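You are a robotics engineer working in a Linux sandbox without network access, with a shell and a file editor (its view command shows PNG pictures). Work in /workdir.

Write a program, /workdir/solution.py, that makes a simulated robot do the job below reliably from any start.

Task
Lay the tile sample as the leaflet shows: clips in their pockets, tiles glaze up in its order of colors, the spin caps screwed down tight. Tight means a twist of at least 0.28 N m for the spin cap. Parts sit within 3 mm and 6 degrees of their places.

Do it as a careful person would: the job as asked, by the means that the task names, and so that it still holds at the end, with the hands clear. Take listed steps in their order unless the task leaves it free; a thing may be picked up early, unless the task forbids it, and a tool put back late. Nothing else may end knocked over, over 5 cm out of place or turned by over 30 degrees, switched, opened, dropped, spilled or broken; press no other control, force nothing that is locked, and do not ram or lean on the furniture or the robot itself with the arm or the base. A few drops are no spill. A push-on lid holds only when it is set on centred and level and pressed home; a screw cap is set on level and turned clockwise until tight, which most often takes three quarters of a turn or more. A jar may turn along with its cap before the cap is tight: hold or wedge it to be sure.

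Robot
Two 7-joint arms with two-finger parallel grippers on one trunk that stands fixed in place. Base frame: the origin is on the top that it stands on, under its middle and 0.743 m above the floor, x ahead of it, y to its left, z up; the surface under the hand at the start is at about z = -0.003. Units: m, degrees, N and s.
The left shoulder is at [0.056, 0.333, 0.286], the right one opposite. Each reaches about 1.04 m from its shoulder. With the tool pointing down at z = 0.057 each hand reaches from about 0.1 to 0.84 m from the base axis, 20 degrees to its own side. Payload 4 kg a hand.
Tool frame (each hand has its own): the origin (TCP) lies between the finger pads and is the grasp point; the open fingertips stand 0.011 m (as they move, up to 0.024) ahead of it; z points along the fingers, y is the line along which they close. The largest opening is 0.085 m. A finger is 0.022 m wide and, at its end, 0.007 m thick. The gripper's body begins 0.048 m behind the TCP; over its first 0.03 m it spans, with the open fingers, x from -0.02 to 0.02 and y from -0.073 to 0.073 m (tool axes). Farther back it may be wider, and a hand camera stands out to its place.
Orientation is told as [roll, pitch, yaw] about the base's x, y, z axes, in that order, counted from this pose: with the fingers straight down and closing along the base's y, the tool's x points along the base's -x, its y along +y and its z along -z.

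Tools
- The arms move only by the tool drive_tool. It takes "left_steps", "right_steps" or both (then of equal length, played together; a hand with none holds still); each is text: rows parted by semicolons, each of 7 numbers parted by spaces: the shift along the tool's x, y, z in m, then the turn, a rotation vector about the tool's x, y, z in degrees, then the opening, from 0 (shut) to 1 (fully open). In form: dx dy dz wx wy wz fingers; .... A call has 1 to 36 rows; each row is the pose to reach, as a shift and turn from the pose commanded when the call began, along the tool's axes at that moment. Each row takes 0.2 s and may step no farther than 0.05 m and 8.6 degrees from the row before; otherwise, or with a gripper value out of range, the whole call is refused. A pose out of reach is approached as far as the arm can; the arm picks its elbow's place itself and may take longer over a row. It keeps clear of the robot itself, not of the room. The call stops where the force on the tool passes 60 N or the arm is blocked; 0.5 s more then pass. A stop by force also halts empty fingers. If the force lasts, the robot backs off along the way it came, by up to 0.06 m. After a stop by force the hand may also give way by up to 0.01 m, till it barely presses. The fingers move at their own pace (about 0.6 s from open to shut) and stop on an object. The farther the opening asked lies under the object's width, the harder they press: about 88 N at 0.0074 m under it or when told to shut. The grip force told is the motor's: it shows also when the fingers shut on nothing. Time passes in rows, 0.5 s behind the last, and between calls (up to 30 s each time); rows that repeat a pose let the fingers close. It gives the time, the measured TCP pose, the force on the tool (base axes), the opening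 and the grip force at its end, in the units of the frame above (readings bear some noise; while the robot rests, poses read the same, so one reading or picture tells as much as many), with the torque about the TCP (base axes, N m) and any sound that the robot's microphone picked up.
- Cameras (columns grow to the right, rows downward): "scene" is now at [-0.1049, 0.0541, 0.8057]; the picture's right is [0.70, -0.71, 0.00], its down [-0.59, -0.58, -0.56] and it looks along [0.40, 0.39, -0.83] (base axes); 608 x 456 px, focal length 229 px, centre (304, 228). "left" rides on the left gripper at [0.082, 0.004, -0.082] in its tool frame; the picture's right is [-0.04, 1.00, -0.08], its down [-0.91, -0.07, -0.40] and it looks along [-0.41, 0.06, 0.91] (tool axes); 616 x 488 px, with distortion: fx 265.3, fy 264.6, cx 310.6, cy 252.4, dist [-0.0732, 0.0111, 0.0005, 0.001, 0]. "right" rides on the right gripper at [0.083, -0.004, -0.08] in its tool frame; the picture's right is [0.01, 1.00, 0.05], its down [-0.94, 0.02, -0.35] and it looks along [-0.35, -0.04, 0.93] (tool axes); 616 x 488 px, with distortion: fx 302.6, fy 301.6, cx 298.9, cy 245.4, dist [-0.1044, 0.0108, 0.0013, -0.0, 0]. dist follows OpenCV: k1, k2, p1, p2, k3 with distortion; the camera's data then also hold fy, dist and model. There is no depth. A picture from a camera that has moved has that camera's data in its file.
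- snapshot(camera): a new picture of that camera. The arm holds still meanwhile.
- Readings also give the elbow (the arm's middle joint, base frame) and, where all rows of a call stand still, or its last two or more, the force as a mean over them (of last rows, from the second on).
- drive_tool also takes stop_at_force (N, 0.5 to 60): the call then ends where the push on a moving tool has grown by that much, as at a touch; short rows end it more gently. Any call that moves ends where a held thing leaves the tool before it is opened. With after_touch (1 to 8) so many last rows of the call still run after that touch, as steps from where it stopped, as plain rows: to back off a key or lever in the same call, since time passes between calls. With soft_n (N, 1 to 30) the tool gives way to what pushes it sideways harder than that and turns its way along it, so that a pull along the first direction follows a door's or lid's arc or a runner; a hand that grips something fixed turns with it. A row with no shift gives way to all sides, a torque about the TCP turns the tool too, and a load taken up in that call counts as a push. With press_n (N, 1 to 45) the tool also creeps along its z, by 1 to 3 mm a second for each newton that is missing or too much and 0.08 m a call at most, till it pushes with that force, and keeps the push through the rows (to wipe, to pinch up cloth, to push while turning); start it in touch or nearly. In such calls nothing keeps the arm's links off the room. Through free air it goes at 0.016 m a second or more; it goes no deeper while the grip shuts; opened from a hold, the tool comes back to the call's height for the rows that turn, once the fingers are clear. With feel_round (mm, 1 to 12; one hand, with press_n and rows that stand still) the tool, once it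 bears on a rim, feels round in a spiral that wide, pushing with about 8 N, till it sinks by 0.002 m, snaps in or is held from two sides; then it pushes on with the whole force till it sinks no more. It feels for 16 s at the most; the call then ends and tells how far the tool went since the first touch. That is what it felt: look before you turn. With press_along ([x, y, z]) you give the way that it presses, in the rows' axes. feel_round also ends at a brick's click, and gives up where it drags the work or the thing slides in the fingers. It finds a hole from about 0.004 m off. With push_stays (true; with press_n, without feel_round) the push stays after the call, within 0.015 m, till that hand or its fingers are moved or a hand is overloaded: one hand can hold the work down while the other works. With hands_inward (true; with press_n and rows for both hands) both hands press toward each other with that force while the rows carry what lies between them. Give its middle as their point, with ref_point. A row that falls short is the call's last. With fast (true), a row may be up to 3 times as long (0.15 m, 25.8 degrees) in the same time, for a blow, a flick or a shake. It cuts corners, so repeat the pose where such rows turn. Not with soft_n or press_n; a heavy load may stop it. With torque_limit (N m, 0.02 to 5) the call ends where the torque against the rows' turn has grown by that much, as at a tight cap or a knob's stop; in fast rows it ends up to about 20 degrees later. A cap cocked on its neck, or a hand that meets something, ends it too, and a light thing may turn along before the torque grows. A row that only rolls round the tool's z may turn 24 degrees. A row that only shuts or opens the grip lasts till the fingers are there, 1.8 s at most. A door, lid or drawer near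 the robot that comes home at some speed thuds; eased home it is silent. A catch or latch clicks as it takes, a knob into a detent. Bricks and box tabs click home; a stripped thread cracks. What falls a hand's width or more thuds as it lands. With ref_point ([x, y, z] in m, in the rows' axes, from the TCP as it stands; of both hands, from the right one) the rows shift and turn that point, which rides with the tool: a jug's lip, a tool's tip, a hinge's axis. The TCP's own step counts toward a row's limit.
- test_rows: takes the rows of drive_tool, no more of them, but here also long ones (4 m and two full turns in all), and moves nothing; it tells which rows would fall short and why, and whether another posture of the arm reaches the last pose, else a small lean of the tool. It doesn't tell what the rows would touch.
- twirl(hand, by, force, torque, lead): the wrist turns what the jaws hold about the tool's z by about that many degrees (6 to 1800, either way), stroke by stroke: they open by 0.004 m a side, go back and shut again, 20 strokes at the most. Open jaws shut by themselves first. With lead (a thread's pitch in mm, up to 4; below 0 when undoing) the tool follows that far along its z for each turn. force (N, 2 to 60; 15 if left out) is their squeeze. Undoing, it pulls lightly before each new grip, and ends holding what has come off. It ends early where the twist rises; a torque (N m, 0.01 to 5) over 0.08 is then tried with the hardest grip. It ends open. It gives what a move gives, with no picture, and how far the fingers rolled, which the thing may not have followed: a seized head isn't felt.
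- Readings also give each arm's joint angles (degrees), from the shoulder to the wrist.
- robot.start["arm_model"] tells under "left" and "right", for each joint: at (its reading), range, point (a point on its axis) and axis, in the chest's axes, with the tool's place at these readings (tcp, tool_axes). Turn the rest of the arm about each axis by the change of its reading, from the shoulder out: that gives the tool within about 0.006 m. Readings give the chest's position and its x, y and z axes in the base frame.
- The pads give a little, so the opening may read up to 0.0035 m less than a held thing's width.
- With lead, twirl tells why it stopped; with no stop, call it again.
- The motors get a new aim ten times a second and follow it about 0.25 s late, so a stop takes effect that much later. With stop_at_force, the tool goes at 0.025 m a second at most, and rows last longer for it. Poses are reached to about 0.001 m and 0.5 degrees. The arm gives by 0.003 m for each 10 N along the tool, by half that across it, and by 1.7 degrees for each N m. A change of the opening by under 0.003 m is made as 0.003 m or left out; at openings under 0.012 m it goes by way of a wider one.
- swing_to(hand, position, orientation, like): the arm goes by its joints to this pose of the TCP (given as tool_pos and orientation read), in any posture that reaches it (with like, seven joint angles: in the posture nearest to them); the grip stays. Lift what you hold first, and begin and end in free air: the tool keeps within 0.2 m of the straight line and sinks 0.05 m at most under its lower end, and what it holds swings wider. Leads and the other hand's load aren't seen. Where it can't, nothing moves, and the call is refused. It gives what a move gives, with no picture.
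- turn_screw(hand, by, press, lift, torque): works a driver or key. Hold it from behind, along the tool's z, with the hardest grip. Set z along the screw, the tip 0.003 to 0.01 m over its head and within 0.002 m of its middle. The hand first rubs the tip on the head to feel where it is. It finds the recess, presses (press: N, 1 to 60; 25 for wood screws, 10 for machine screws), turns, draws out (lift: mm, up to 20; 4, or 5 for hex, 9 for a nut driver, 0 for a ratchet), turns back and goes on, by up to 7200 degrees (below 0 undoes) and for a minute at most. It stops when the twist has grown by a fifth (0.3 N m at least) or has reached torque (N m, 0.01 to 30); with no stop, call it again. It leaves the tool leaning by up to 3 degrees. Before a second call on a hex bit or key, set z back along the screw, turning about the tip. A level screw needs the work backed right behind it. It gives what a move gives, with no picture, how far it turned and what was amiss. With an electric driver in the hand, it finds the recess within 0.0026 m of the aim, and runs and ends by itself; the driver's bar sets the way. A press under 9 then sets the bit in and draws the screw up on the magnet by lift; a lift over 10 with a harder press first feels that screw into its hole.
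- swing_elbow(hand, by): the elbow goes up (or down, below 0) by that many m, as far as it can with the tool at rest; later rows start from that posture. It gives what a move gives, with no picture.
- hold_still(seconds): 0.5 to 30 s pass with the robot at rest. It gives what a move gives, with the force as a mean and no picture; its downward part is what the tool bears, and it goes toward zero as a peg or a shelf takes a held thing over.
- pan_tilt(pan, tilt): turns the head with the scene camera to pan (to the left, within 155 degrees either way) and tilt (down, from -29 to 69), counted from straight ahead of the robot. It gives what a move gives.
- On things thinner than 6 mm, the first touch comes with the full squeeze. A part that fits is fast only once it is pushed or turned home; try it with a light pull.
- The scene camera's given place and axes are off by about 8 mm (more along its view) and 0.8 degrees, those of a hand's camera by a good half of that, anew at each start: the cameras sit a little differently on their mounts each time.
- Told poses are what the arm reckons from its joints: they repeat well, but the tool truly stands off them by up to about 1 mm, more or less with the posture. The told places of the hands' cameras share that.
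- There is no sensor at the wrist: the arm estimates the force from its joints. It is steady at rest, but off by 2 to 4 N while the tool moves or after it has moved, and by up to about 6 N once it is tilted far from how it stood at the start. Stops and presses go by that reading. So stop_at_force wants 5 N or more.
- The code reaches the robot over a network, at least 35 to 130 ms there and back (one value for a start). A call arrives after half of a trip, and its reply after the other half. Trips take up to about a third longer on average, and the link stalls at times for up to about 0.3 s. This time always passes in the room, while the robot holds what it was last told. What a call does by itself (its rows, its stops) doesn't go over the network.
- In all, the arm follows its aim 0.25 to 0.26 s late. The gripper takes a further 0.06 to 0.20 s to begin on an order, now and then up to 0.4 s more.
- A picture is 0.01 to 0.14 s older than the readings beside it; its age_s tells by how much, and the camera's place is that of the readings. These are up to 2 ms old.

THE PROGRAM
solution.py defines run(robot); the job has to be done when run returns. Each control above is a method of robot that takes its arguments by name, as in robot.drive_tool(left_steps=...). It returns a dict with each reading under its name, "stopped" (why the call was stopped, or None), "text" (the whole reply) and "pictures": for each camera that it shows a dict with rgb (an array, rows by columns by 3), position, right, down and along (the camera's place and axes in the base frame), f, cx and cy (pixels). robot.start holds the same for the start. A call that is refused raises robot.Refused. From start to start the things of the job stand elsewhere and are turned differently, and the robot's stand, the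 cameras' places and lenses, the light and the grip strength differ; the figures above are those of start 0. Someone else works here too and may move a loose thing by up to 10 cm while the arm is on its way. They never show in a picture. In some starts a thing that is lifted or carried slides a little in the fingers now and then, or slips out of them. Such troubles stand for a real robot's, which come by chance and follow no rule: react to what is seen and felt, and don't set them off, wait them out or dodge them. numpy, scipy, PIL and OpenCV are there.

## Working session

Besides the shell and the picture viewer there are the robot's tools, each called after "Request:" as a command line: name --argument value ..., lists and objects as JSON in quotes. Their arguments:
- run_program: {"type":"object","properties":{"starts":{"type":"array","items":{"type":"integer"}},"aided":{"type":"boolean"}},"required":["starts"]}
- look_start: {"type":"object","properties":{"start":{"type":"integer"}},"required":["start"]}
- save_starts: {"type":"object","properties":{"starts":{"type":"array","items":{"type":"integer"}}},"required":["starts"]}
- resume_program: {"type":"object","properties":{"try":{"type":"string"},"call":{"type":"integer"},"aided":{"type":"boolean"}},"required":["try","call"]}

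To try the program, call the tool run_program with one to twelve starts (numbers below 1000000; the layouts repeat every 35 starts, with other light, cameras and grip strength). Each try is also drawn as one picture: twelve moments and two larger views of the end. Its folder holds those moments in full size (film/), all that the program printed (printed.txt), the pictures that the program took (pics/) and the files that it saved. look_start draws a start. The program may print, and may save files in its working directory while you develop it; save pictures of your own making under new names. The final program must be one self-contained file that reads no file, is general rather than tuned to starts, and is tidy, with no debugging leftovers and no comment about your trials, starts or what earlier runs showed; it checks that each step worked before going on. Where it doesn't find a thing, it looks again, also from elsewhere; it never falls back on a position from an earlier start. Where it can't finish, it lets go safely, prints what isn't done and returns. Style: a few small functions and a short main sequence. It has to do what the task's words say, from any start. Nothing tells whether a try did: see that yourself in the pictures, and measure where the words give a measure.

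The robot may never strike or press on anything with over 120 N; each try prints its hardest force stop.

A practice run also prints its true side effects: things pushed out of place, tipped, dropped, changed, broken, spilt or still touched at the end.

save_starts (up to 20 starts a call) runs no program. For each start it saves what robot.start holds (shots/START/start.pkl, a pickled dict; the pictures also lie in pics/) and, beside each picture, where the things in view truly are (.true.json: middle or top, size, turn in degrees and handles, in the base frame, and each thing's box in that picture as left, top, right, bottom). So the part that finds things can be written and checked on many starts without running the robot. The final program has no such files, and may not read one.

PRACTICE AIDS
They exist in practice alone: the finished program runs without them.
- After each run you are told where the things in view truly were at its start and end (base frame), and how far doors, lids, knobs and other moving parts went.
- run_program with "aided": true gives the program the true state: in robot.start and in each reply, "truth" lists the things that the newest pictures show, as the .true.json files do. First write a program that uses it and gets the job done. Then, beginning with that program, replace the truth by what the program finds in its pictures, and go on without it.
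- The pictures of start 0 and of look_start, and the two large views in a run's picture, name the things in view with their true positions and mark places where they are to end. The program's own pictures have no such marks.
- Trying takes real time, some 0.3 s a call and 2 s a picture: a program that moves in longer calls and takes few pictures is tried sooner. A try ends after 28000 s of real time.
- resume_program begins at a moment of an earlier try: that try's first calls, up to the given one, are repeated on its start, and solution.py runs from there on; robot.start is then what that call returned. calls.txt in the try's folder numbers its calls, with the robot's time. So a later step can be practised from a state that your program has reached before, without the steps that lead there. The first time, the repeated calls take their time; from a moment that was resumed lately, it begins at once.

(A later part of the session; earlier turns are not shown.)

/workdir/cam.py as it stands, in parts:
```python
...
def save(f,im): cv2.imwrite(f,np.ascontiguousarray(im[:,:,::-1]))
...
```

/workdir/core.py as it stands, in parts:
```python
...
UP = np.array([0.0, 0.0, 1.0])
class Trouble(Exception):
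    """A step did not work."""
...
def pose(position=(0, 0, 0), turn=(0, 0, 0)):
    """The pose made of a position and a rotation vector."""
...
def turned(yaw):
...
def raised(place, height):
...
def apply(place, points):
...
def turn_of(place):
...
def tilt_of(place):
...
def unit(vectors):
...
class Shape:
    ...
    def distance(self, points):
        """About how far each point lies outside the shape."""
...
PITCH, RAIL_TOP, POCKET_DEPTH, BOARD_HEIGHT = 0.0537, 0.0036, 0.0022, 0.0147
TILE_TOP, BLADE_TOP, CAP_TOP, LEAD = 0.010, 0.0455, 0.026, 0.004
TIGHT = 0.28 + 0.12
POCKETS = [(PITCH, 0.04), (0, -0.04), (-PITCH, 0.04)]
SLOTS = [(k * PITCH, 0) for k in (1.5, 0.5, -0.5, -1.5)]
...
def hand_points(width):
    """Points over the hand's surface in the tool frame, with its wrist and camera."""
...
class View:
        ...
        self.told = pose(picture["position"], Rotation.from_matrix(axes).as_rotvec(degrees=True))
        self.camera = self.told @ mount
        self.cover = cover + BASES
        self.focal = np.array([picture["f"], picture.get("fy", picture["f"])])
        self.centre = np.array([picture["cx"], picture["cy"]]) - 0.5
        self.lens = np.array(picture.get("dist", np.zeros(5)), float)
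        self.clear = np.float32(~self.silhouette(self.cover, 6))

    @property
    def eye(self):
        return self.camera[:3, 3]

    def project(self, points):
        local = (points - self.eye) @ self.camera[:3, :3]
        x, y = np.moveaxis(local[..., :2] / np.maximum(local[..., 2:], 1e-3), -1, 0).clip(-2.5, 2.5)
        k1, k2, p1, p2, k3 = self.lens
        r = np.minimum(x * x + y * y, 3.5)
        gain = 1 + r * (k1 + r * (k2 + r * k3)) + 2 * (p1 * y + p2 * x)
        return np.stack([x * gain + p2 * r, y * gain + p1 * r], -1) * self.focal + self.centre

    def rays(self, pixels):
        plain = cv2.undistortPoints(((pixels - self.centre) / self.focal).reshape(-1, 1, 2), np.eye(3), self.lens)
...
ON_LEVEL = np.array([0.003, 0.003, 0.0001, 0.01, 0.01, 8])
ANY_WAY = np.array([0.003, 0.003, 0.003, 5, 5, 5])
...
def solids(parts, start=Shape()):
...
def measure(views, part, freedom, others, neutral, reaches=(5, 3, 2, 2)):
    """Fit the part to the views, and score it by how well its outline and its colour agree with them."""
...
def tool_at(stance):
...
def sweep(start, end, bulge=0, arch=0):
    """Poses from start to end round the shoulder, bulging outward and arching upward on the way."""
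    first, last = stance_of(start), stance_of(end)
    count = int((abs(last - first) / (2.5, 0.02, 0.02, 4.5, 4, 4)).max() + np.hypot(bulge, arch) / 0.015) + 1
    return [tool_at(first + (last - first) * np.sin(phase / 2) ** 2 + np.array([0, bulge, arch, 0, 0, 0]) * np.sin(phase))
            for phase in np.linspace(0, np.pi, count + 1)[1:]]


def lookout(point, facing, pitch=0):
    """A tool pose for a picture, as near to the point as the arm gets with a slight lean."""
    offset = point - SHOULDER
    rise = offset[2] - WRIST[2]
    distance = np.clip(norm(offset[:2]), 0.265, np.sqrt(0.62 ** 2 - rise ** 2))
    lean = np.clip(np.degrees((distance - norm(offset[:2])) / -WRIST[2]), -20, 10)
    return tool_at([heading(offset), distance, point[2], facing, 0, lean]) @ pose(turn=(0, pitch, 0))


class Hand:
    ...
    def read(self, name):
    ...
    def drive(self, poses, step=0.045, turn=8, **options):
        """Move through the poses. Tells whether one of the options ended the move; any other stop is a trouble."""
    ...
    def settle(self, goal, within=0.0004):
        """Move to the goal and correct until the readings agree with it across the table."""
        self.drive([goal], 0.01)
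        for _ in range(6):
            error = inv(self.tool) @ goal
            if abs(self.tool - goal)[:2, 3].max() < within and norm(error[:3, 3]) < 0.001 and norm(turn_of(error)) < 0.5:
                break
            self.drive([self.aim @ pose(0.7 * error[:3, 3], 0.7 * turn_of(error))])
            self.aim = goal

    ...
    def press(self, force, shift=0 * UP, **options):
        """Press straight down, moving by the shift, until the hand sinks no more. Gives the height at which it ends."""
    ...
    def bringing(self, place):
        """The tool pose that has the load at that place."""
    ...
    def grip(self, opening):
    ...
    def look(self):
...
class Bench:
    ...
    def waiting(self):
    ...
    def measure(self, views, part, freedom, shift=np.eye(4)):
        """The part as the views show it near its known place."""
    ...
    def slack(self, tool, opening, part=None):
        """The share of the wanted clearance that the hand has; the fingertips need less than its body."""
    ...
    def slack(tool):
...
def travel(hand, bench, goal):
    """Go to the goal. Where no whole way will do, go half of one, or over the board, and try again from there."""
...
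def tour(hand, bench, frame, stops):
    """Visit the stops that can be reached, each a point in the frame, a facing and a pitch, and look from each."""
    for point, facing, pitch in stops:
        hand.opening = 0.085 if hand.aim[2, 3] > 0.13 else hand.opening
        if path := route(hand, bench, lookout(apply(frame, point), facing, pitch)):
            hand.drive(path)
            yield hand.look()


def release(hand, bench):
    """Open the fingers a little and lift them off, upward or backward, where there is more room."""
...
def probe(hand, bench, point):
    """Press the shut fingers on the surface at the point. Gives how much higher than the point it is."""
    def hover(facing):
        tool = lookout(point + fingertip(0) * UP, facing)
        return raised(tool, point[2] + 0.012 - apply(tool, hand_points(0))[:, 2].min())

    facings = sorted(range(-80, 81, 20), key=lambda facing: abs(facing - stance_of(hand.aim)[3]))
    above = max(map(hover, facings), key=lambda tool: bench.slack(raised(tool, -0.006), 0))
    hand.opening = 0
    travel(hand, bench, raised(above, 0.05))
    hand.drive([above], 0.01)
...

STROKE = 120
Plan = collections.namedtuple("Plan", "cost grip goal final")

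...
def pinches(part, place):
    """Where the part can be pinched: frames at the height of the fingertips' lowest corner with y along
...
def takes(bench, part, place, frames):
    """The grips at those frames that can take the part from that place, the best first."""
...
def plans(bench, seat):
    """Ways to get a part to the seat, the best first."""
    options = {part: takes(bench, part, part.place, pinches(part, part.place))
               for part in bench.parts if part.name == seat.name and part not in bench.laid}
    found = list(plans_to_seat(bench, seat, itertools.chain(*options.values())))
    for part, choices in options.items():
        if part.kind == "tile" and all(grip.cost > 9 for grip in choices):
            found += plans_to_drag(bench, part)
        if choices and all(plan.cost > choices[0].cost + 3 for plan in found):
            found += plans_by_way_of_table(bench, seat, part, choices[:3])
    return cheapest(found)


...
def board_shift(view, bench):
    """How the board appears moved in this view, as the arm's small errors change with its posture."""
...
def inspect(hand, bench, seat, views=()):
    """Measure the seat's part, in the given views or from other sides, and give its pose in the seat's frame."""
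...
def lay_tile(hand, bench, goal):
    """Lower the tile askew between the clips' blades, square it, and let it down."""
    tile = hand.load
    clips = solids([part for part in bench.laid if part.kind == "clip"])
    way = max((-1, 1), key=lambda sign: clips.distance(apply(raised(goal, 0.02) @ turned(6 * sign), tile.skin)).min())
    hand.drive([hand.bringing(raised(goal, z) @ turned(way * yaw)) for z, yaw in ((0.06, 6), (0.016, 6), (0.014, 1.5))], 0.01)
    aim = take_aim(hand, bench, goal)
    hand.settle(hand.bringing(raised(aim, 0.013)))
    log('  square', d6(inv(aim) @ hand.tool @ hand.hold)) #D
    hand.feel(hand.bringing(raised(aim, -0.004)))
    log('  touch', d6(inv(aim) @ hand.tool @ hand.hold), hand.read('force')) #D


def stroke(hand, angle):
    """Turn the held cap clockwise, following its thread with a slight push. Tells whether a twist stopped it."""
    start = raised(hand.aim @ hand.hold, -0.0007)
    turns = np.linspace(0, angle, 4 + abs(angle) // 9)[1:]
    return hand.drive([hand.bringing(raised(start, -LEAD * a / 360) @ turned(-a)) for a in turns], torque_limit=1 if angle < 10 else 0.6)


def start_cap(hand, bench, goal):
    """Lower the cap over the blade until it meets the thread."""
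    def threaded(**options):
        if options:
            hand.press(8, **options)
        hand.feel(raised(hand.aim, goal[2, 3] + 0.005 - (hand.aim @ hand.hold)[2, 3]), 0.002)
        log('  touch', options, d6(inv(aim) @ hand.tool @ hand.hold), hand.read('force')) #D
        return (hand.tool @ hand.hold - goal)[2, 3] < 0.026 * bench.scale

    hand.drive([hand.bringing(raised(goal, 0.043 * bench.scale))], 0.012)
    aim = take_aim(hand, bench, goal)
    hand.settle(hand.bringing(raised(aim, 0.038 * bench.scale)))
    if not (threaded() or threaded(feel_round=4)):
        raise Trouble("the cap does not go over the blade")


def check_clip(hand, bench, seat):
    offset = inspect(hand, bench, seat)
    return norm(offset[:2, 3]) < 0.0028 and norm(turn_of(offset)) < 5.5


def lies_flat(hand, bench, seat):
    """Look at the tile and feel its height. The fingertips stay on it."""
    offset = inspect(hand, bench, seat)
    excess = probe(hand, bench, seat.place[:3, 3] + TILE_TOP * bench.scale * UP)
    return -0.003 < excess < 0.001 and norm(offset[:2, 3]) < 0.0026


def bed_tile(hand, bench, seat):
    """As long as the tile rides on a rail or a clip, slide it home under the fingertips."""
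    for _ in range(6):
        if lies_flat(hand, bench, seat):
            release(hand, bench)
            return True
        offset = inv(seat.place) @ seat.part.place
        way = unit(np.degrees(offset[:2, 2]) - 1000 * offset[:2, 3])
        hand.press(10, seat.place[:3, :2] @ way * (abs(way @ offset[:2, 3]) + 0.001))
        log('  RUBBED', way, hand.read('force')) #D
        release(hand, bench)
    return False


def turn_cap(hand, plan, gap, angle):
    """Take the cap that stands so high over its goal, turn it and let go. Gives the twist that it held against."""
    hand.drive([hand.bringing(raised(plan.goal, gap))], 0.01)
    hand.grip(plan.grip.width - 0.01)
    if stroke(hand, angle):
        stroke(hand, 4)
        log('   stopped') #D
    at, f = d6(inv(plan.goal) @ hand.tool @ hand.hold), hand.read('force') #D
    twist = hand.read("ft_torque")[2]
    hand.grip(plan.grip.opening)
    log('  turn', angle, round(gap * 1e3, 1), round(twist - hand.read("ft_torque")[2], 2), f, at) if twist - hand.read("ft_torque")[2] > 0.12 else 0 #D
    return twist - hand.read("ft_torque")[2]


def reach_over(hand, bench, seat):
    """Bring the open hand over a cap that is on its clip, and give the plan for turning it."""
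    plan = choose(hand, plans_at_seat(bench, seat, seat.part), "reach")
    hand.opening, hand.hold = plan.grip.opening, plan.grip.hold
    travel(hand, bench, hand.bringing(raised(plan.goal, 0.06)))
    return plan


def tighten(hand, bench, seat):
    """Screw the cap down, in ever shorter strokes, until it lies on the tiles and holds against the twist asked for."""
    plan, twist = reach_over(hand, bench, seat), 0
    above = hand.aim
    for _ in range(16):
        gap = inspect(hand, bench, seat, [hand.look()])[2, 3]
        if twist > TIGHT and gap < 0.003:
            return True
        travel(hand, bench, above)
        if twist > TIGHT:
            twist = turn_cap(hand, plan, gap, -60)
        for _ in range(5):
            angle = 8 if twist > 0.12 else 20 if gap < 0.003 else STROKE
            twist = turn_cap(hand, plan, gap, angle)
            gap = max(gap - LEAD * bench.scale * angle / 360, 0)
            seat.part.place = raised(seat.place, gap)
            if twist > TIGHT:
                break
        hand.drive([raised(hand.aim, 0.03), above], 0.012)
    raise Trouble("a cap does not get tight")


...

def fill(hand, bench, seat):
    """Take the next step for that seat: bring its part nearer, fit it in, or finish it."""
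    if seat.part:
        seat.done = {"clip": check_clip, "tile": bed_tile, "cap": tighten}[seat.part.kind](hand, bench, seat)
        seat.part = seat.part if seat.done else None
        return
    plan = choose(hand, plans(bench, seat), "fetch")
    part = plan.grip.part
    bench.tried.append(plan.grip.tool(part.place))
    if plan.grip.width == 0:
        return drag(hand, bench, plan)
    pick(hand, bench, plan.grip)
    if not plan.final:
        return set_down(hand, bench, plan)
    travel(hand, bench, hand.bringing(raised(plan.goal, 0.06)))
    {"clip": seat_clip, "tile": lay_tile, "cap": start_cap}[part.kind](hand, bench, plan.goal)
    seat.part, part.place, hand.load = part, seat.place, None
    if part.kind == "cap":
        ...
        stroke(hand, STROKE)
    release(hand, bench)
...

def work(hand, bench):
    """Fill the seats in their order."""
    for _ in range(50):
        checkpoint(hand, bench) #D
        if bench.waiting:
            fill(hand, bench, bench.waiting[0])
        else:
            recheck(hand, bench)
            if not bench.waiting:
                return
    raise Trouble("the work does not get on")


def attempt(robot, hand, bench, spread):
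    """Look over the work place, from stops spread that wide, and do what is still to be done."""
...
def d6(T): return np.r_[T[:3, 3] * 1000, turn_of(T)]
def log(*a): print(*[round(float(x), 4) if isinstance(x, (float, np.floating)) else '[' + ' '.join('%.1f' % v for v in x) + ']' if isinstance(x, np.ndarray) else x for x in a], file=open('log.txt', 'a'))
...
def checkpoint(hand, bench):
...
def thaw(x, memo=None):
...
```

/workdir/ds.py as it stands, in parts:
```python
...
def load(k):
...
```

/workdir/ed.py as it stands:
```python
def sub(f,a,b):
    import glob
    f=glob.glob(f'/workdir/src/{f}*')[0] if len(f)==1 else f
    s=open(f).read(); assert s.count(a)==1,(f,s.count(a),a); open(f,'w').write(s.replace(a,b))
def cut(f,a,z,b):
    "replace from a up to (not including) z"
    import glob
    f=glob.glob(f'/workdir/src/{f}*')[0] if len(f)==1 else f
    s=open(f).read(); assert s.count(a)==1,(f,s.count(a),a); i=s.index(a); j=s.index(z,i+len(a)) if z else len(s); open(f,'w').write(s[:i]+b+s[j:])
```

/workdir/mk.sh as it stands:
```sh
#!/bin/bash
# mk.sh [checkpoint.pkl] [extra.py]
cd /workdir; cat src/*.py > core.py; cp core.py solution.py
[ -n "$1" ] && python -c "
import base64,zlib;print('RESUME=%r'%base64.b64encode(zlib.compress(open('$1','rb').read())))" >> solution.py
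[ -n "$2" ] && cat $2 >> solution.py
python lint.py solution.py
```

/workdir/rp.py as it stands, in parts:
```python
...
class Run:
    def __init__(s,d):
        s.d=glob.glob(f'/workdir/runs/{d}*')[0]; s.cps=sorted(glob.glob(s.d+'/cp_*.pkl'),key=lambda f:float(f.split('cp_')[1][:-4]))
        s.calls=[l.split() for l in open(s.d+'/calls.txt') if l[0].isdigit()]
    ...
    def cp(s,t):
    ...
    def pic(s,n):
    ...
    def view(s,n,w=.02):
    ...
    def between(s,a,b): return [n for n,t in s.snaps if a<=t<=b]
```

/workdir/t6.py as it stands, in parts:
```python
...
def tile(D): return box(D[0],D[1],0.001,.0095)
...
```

View /workdir/runs/030_start41/film.png

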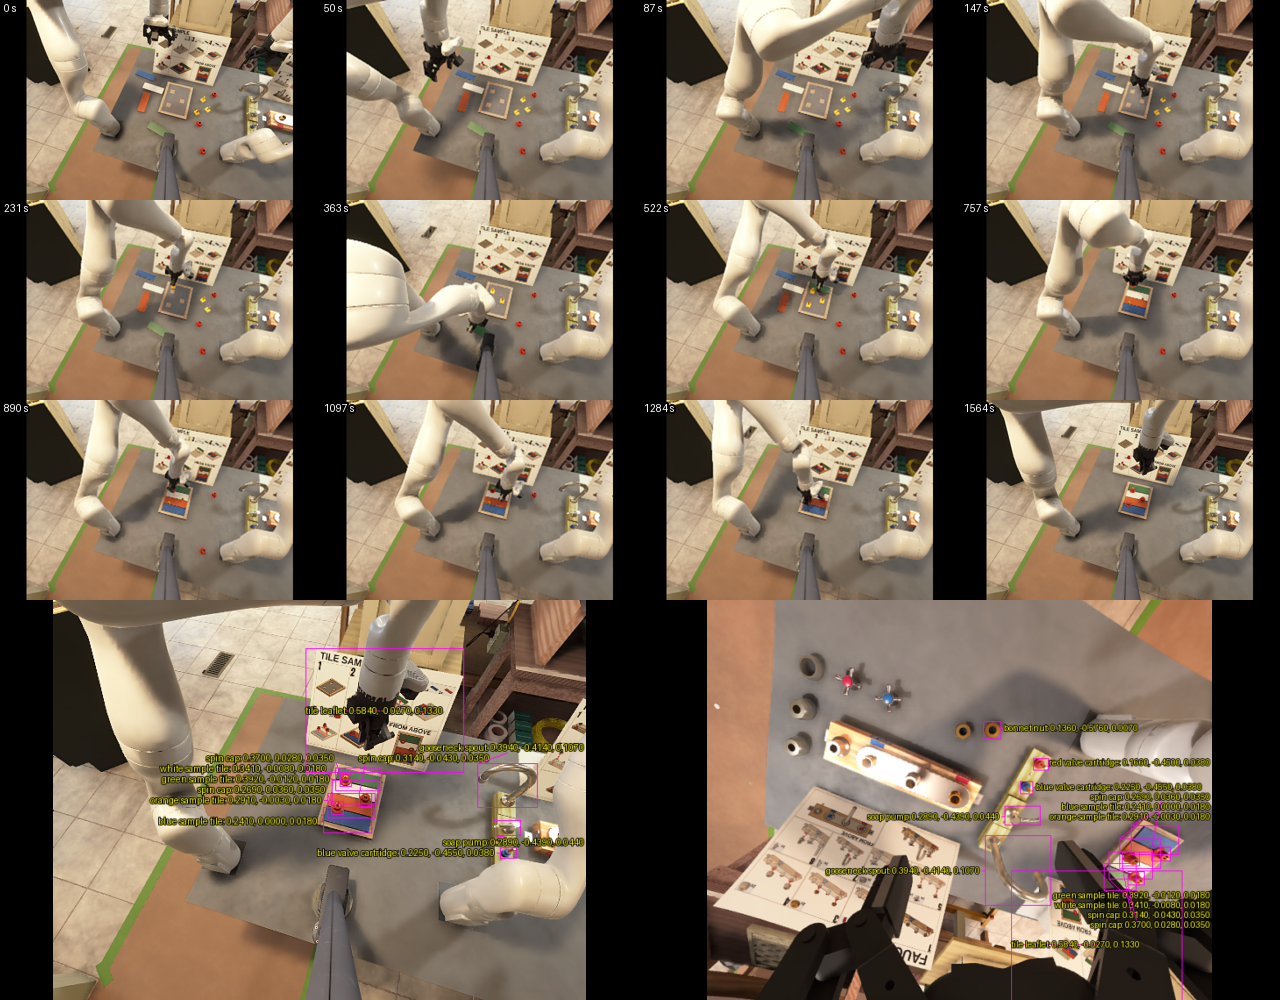

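```bash
cd /workdir && cat > t31.py <<'E'
from rp import *
import sys
np.set_printoptions(precision=1,suppress=True,linewidth=200)
for d in sys.argv[1:]:
    r=Run(d); out=[]
    ts=[float(f.split('cp_')[1][:-4]) for f in r.cps]
    for f,t,t1 in zip(r.cps,ts,ts[1:]):
        h,b=thaw(pickle.load(open(f,'rb')))
        if b.waiting and b.waiting[0].part and b.waiting[0].part.kind=='tile' and not b.seats[7].part:
            seat=b.waiting[0]; ns=r.between(t,t1)
            v=r.view(ns[0]); sh=board_shift(v,b); seat.part.place=seat.place
            a=b.measure([v],seat.part,ANY_WAY/1.5,sh); c=b.measure([v],seat.part,ON_LEVEL*(.7,.7,.3,1,1,.5),sh)
            print(d[9:],seat.name[:2],'%.2f'%a.score,d6(inv(sh@seat.place)@a.place),'%.2f'%c.score,d6(inv(sh@seat.place)@c.place)[[0,1,5]],len(ns))
E
python t31.py 030_start0 030_start37 030_start39 030_start41 030_start42 030_start45 030_start48 030_start21 030_start24; sed -i "s|glob.glob(f'/workdir/runs/{d}\*')\[0\]|sorted(glob.glob(f'/workdir/runs/{d}*'))[0]|" rp.py; python t31.py 030_start3
```

```text
0 gr 1.00 [ 1.7 -0.2  1.3  0.   0.1  0. ] 0.97 [ 1.6 -0.1 -0.1] 1
0 wh 1.00 [ 0.5  2.1  1.6  0.7 -0.5  0.3] 1.00 [0.3 2.  0.3] 1
0 or 0.99 [-0.2  0.4  2.7 -2.6 -0.2 -0.4] 0.77 [-0.3  0.9 -0.5] 2
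0 bl 1.00 [-0.5  0.8  0.3  0.9 -0.2 -0. ] 0.97 [-0.7  0.8  0. ] 1
37 gr 0.99 [-1.2  0.4  0.5 -0.  -1.3  0.4] 0.83 [-1.3  0.2  0.1] 1
37 wh 1.00 [-0.2  0.1  1.4 -1.1  0.5 -0.4] 1.00 [-0.1 -0.1 -0.2] 1
37 or 0.93 [-0.6  0.5  0.5 -1.6  0.9 -0.6] 0.93 [-0.5  0.5 -0.6] 1
37 bl 0.98 [-1.1 -0.2  1.5 -2.2  0.4  0.6] 0.95 [-1.1 -0.4  0.6] 1
39 gr 0.92 [-0.8 -0.1 -1.1  0.4 -0.5  0.4] 0.97 [-0.9  0.3  0.3] 1
39 wh 1.00 [ 0.2 -0.4  0.6 -2.6  0.2  0.1] 0.96 [ 0.3 -0.6  0.1] 1
39 or 0.97 [-0.7 -0.9  0.1 -0.7  0.8 -0.4] 0.98 [-0.7 -0.8 -0.2] 1
39 bl 1.00 [ 0.5 -0.7 -0.1 -1.7 -0.2 -0.2] 1.00 [ 0.5 -0.3 -0.2] 1
41 gr 1.00 [ 0.1 -0.2 -0.7  0.9 -0.4  0.5] 1.00 [0.1 0.  0.4] 1
41 wh 1.00 [-0.1  0.4  0.6 -2.5  0.3  0. ] 1.00 [-0.1  0.4  0.2] 1
41 or 0.99 [ 0.2  0.1 -0.2 -2.3  0.5 -0.1] 0.95 [ 0.3  0.3 -0.2] 1
41 bl 0.97 [ 0.1 -0.6  0.1 -0.6  0.1  0.5] 0.97 [ 0.1 -0.5  0.5] 1
42 gr 1.00 [-0.2  0.3  0.4  0.   0.2  0. ] 1.00 [-0.2  0.2  0.1] 1
42 wh 1.00 [-0.5 -0.1  1.4 -0.5  0.3 -0.1] 1.00 [-0.4 -0.3  0. ] 1
42 or 1.00 [-0.7  0.2  0.9 -0.9  1.   0.4] 1.00 [-0.6  0.1  0.4] 1
42 bl 1.00 [ 0.2  0.3  1.1 -1.2  0.8 -0. ] 0.99 [0.3 0.1 0.3] 1
45 gr 0.91 [-0.7 -0.2  0.4 -0.5  0.5 -0.3] 0.94 [-1.6 -0.2 -0.1] 1
45 wh 1.00 [-0.4  0.5  1.2 -2.   0.5  0.5] 1.00 [-0.3  0.3  0.6] 1
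45 or 1.00 [ 3.1 -0.3  1.6 -2.7 -1.   0. ] 0.81 [ 2.9 -0.8 -0.5] 2
45 bl 0.96 [-4.5 -0.8  2.4 -0.9  0.3  0.8] 0.85 [-4.7 -1.4  0.7] 2
48 gr 0.94 [-0.5  1.   1.1 -2.1  0.9 -0.4] 0.84 [-0.2  0.6 -0. ] 1
48 wh 1.00 [-0.2 -0.1  0.9 -1.2 -0.   0.2] 0.99 [-0.1 -0.3  0.3] 1
48 or 0.98 [-0.   1.  -0.2 -1.3  0.1 -0.9] 0.99 [-0.   1.2 -0.9] 1
48 bl 0.97 [-0.6  0.7  0.4 -0.2  0.4 -0.2] 0.99 [-0.6  0.5 -0.1] 1
21 gr 1.00 [ 1.6  0.4  2.   0.2 -1.1 -0.5] 0.98 [ 1.5  0.8 -0.1] 1
21 wh 1.00 [-0.2 -0.8  1.7 -0.1  0.6  0.1] 1.00 [-0.1 -0.5  0.1] 1
21 or 0.98 [-0.2 -0.3  1.1 -0.4 -0.7 -0.1] 0.99 [-0.3 -0.3 -0.1] 1
21 bl 0.94 [ 0.4  0.5  0.7 -0.1 -0.4 -0. ] 0.95 [0.3 0.6 0. ] 1
24 gr 0.94 [-0.1 -0.7 -0.6  1.  -0.4  0.3] 0.98 [-0.2 -0.6  0.3] 1
24 wh 1.00 [-0.4  0.9  0.7 -2.   0.3  0. ] 0.99 [-0.3  0.8  0.2] 1
24 or 0.99 [-0.1  0.2 -0.  -1.5  0.4 -0. ] 0.99 [-0.1  0.4 -0. ] 1
24 bl 0.98 [ 0.2 -0.3  0.1 -0.4 -0.1 -0.6] 0.98 [ 0.2 -0.3 -0.6] 1
3 gr 0.97 [ 1.7 -0.   2.1  0.1 -0.3 -0.3] 0.82 [ 1.6  0.3 -0.5] 1
3 wh 1.00 [ 0.5  0.6  1.  -0.  -0.4  0.1] 1.00 [0.4 0.6 0.1] 1
3 or 1.00 [-0.  -0.5  0.7  0.2 -0.2  0.3] 1.00 [-0.1 -0.5  0.3] 1
3 bl 0.67 [-0.9  1.   1.3  0.5 -1.5  0.1] 0.73 [-1.1  1.7  0.8] 1
```

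```bash
cd /workdir && cp -r src src_v30 && cat > e10.py <<'E'
from ed import *
# sweep: never fold the arm tighter than its ends need
cut('f','''    return [tool_at(first + (last - first)''','def lookout','''    phases = np.linspace(0, np.pi, count + 1)[1:, None]
    stances = first + (last - first) * np.sin(phases / 2) ** 2 + np.array([0, bulge, arch, 0, 0, 0]) * np.sin(phases)
    stances[:, 1] = np.maximum(stances[:, 1], min(first[1], last[1], 0.265))
    return [tool_at(stance) for stance in stances]


''')
sub('f','def lookout(point, facing, pitch=0):','def lookout(point, facing, pitch=0, most_lean=10):')
sub('f','-20, 10)\n','-20, most_lean)\n')
cut('g','    def hover(facing):','    hand.opening = 0\n','''    def hover(facing):
        tool = lookout(point, facing, most_lean=35)
        points = apply(tool, hand_points(0))
        tips = points[points[:, 2] < points[:, 2].min() + 0.002]
        return pose(point - (*tips[:, :2].mean(0), tips[:, 2].min() - 0.012)) @ tool

    above = max(map(hover, sorted(range(-80, 81, 20), key=abs)), key=lambda tool: bench.slack(raised(tool, -0.006), 0))
''')
sub('g','''    @property
    def waiting(self):''','''    @property
    def clips(self):
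        return solids([part for part in self.laid if part.kind == "clip"])

    @property
    def waiting(self):''')
sub('i','''    clips = solids([part for part in bench.laid if part.kind == "clip"])
    way = max((-1, 1), key=lambda sign: clips.distance(''','''    way = max((-1, 1), key=lambda sign: bench.clips.distance(''')
sub('i','''    tile = hand.load
    way = max((-1, 1), key=lambda sign: bench.clips.distance(apply(raised(goal, 0.02) @ turned(6 * sign), tile.skin)).min())''','''    way = max((-1, 1), key=lambda sign: bench.clips.distance(apply(raised(goal, 0.02) @ turned(6 * sign), hand.load.skin)).min())''')
cut('i','def stroke(','def start_cap','''def stroke(hand, angle):
    """Turn the held cap clockwise, following its thread with a slight push."""
    start = raised(hand.aim @ hand.hold, -0.0007 * angle / STROKE)
    turns = np.linspace(0, angle, 4 + int(abs(angle) / 9))[1:]
    if hand.drive([hand.bringing(raised(start, -LEAD * a / 360) @ turned(-a)) for a in turns], torque_limit=0.6): log('   stopped')


''')
cut('i','def check_clip','def reach_over','''def check_clip(hand, bench, seat):
    offset = inspect(hand, bench, seat)
    return norm(offset[:2, 3]) < 0.0018 and tilt_of(offset) < 2.5 and norm(turn_of(offset)) < 5


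def bed_tile(hand, bench, seat, tries=6):
    """Feel the height of the tile's ends; slide one that rides on a rail or is off its place home under the fingertips."""
    def lies_right(end):
        spots = apply(seat.place, np.array([(end, -0.009, TILE_TOP), (end, 0.009, TILE_TOP)]) * bench.scale)
        spot = spots[bench.clips.distance(spots + 0.02 * UP).argmax()]
        home = (spot - apply(seat.part.place @ inv(seat.place), spot)) * (1, 1, 0)
        right = probe(hand, bench, spot) < 0.0013 and norm(home) < 0.003
        if not right:
            hand.press(10, home + 0.001 * unit(home))
            log('  RUBBED', home * 1e3, hand.read('force')) #D
        release(hand, bench)
        return right

    for _ in range(tries):
        inspect(hand, bench, seat)
        if lies_right(-0.057) & lies_right(0.057):
            return True
    return False


def turn_cap(hand, plan, gap, twist):
    """Give the cap that stands so high over its goal one stroke, in small steps once it is near the tiles.
    The twist is what the arm is relieved of as the fingers open; gives the last one."""
    hand.drive([hand.bringing(raised(plan.goal, gap))], 0.01)
    rest = STROKE
    while rest > 1 and twist < TIGHT:
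        angle = rest if gap > 0.003 else min(rest, np.interp(twist, (0.1, 0.3), (15, 5)))
        hand.grip(plan.grip.width - 0.01)
        snap = hand.read("ft_torque")[2], hand.read('width') #D
        stroke(hand, angle)
        at, f = d6(inv(plan.goal) @ hand.tool @ hand.hold), hand.read('force') #D
        strained = hand.read("ft_torque")[2]
        hand.grip(plan.grip.opening)
        rest, twist = rest - angle, strained - hand.read("ft_torque")[2]
        log('  turn', round(angle), round(gap * 1e3, 1), round(twist, 2), snap, f, at) if twist > 0.12 else 0 #D
    return twist


''')
cut('i','def tighten','def fill','''def tighten(hand, bench, seat, twist=0):
    """Screw the cap down until it lies on the tiles and holds against the twist asked for."""
    plan = reach_over(hand, bench, seat)
    above = hand.aim
    for _ in range(10):
        gap = inspect(hand, bench, seat, [hand.look()])[2, 3]
        if twist >= TIGHT and gap < 0.006:
            return True
        travel(hand, bench, above)
        if twist >= TIGHT:
            twist = free_cap(hand, plan, gap)
        for _ in range(5 if gap > 0.009 else 3):
            twist = turn_cap(hand, plan, gap, twist)
            gap = max(gap - LEAD * bench.scale * STROKE / 360, 0)
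            seat.part.place = raised(seat.place, gap)
            if twist >= TIGHT:
                break
        hand.drive([raised(hand.aim, 0.03), above], 0.012)
    raise Trouble("a cap does not get tight")


def recheck(hand, bench):
    """Make sure that the caps have not dragged a tile off its bed, or slide it home and tighten them again.
    Gives the seats of the tiles that stay off it."""
    for _ in range(3):
        astray = [seat for seat in bench.seats if seat.part.kind == "tile" and not bed_tile(hand, bench, seat, 1)]
        if not astray:
            break
        log('RECHECK FAILED') #D
        for seat in (seat for seat in bench.seats if seat.name == "cap"):
            tighten(hand, bench, seat, 0.3)
    return astray


''')
sub('i','def reach_over','''def free_cap(hand, plan, gap):
    """Turn a cap that has jammed high on its thread back."""
    hand.drive([hand.bringing(raised(plan.goal, gap) @ turned(-a)) for a in (0, STROKE)], 0.01)
    hand.grip(plan.grip.width - 0.01)
    stroke(hand, -STROKE)
    hand.grip(plan.grip.opening)
    return 0


def reach_over''')
cut('i','def work','def attempt','''def work(hand, bench):
    """Fill the seats in their order."""
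    for _ in range(50):
        checkpoint(hand, bench) #D
        if not bench.waiting:
            for seat in recheck(hand, bench):
                seat.done = False
            return
        fill(hand, bench, bench.waiting[0])
    raise Trouble("the work does not get on")


''')
sub('h','''    options = {part: takes(bench, part, part.place, pinches(part, part.place))
               for part in bench.parts if part.name == seat.name and part not in bench.laid}
''','''    loose = [part for part in bench.parts if part.name == seat.name and part not in bench.laid]
    in_the_way = [part for part in loose if norm((part.place - seat.place)[:2, 3]) < 0.06]
    options = {part: takes(bench, part, part.place, pinches(part, part.place)) for part in in_the_way or loose}
''')
E
python e10.py && ./mk.sh && python - <<'E'
from rp import *
from PIL import Image
r=Run('030_start39'); ims=[]
h,b=r.cp(1e9)
for n in r.between(700,1000):
    v=r.view(n)
    for s in b.seats[7:8]:
        p=v.project(apply(s.place,(0,0,.03))).astype(int)
        if len(ims)<6 and 60<p[0]<550 and 60<p[1]<420: ims.append(Image.fromarray(r.pic(n)['rgb'][p[1]-50:p[1]+50,p[0]-50:p[0]+50]).resize((300,300),Image.LANCZOS))
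o=Image.new('RGB',(900,600))
for i,m in enumerate(ims): o.paste(m,(i%3*300,i//3*300))
o.save('o.png')
E
```

```text
(no output)
```

View /workdir/o.png

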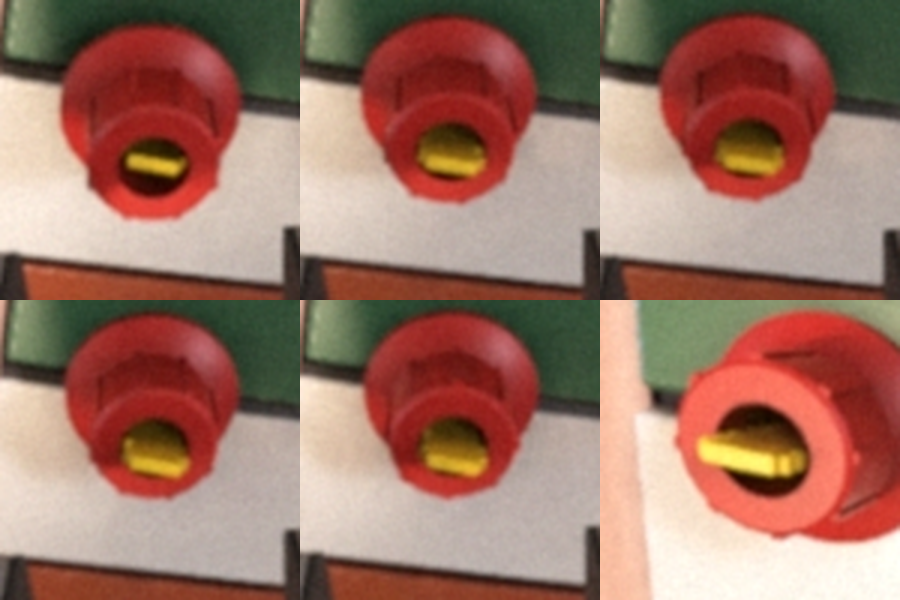

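```bash
cd /workdir && cat > e11.py <<'E'
from ed import *
sub('h','STROKE = 120\n','')
sub('b','0.026, 0.004\n','0.026, 0.0036\n')
sub('b','TIGHT = 0.28 + 0.12\n','TIGHT = 0.28 + 0.12  # N m, with a margin for the reading\nSTROKE = 2 * 45  # whole ribs of the cap, so that a new grip does not turn it\n')
sub('i','range(5 if gap > 0.009 else 3)','range(6)')
sub('i','''    if hand.drive([hand.bringing(raised(start, -LEAD * a / 360) @ turned(-a)) for a in turns], torque_limit=0.6): log('   stopped')
''','''    hand.drive([hand.bringing(raised(start, -LEAD * a / 360) @ turned(-a)) for a in turns], torque_limit=0.6)
    log('   stopped') if hand.reply['stopped'] else 0 #D
''')
E
python e11.py && ./mk.sh
```

```text
(no output)
```

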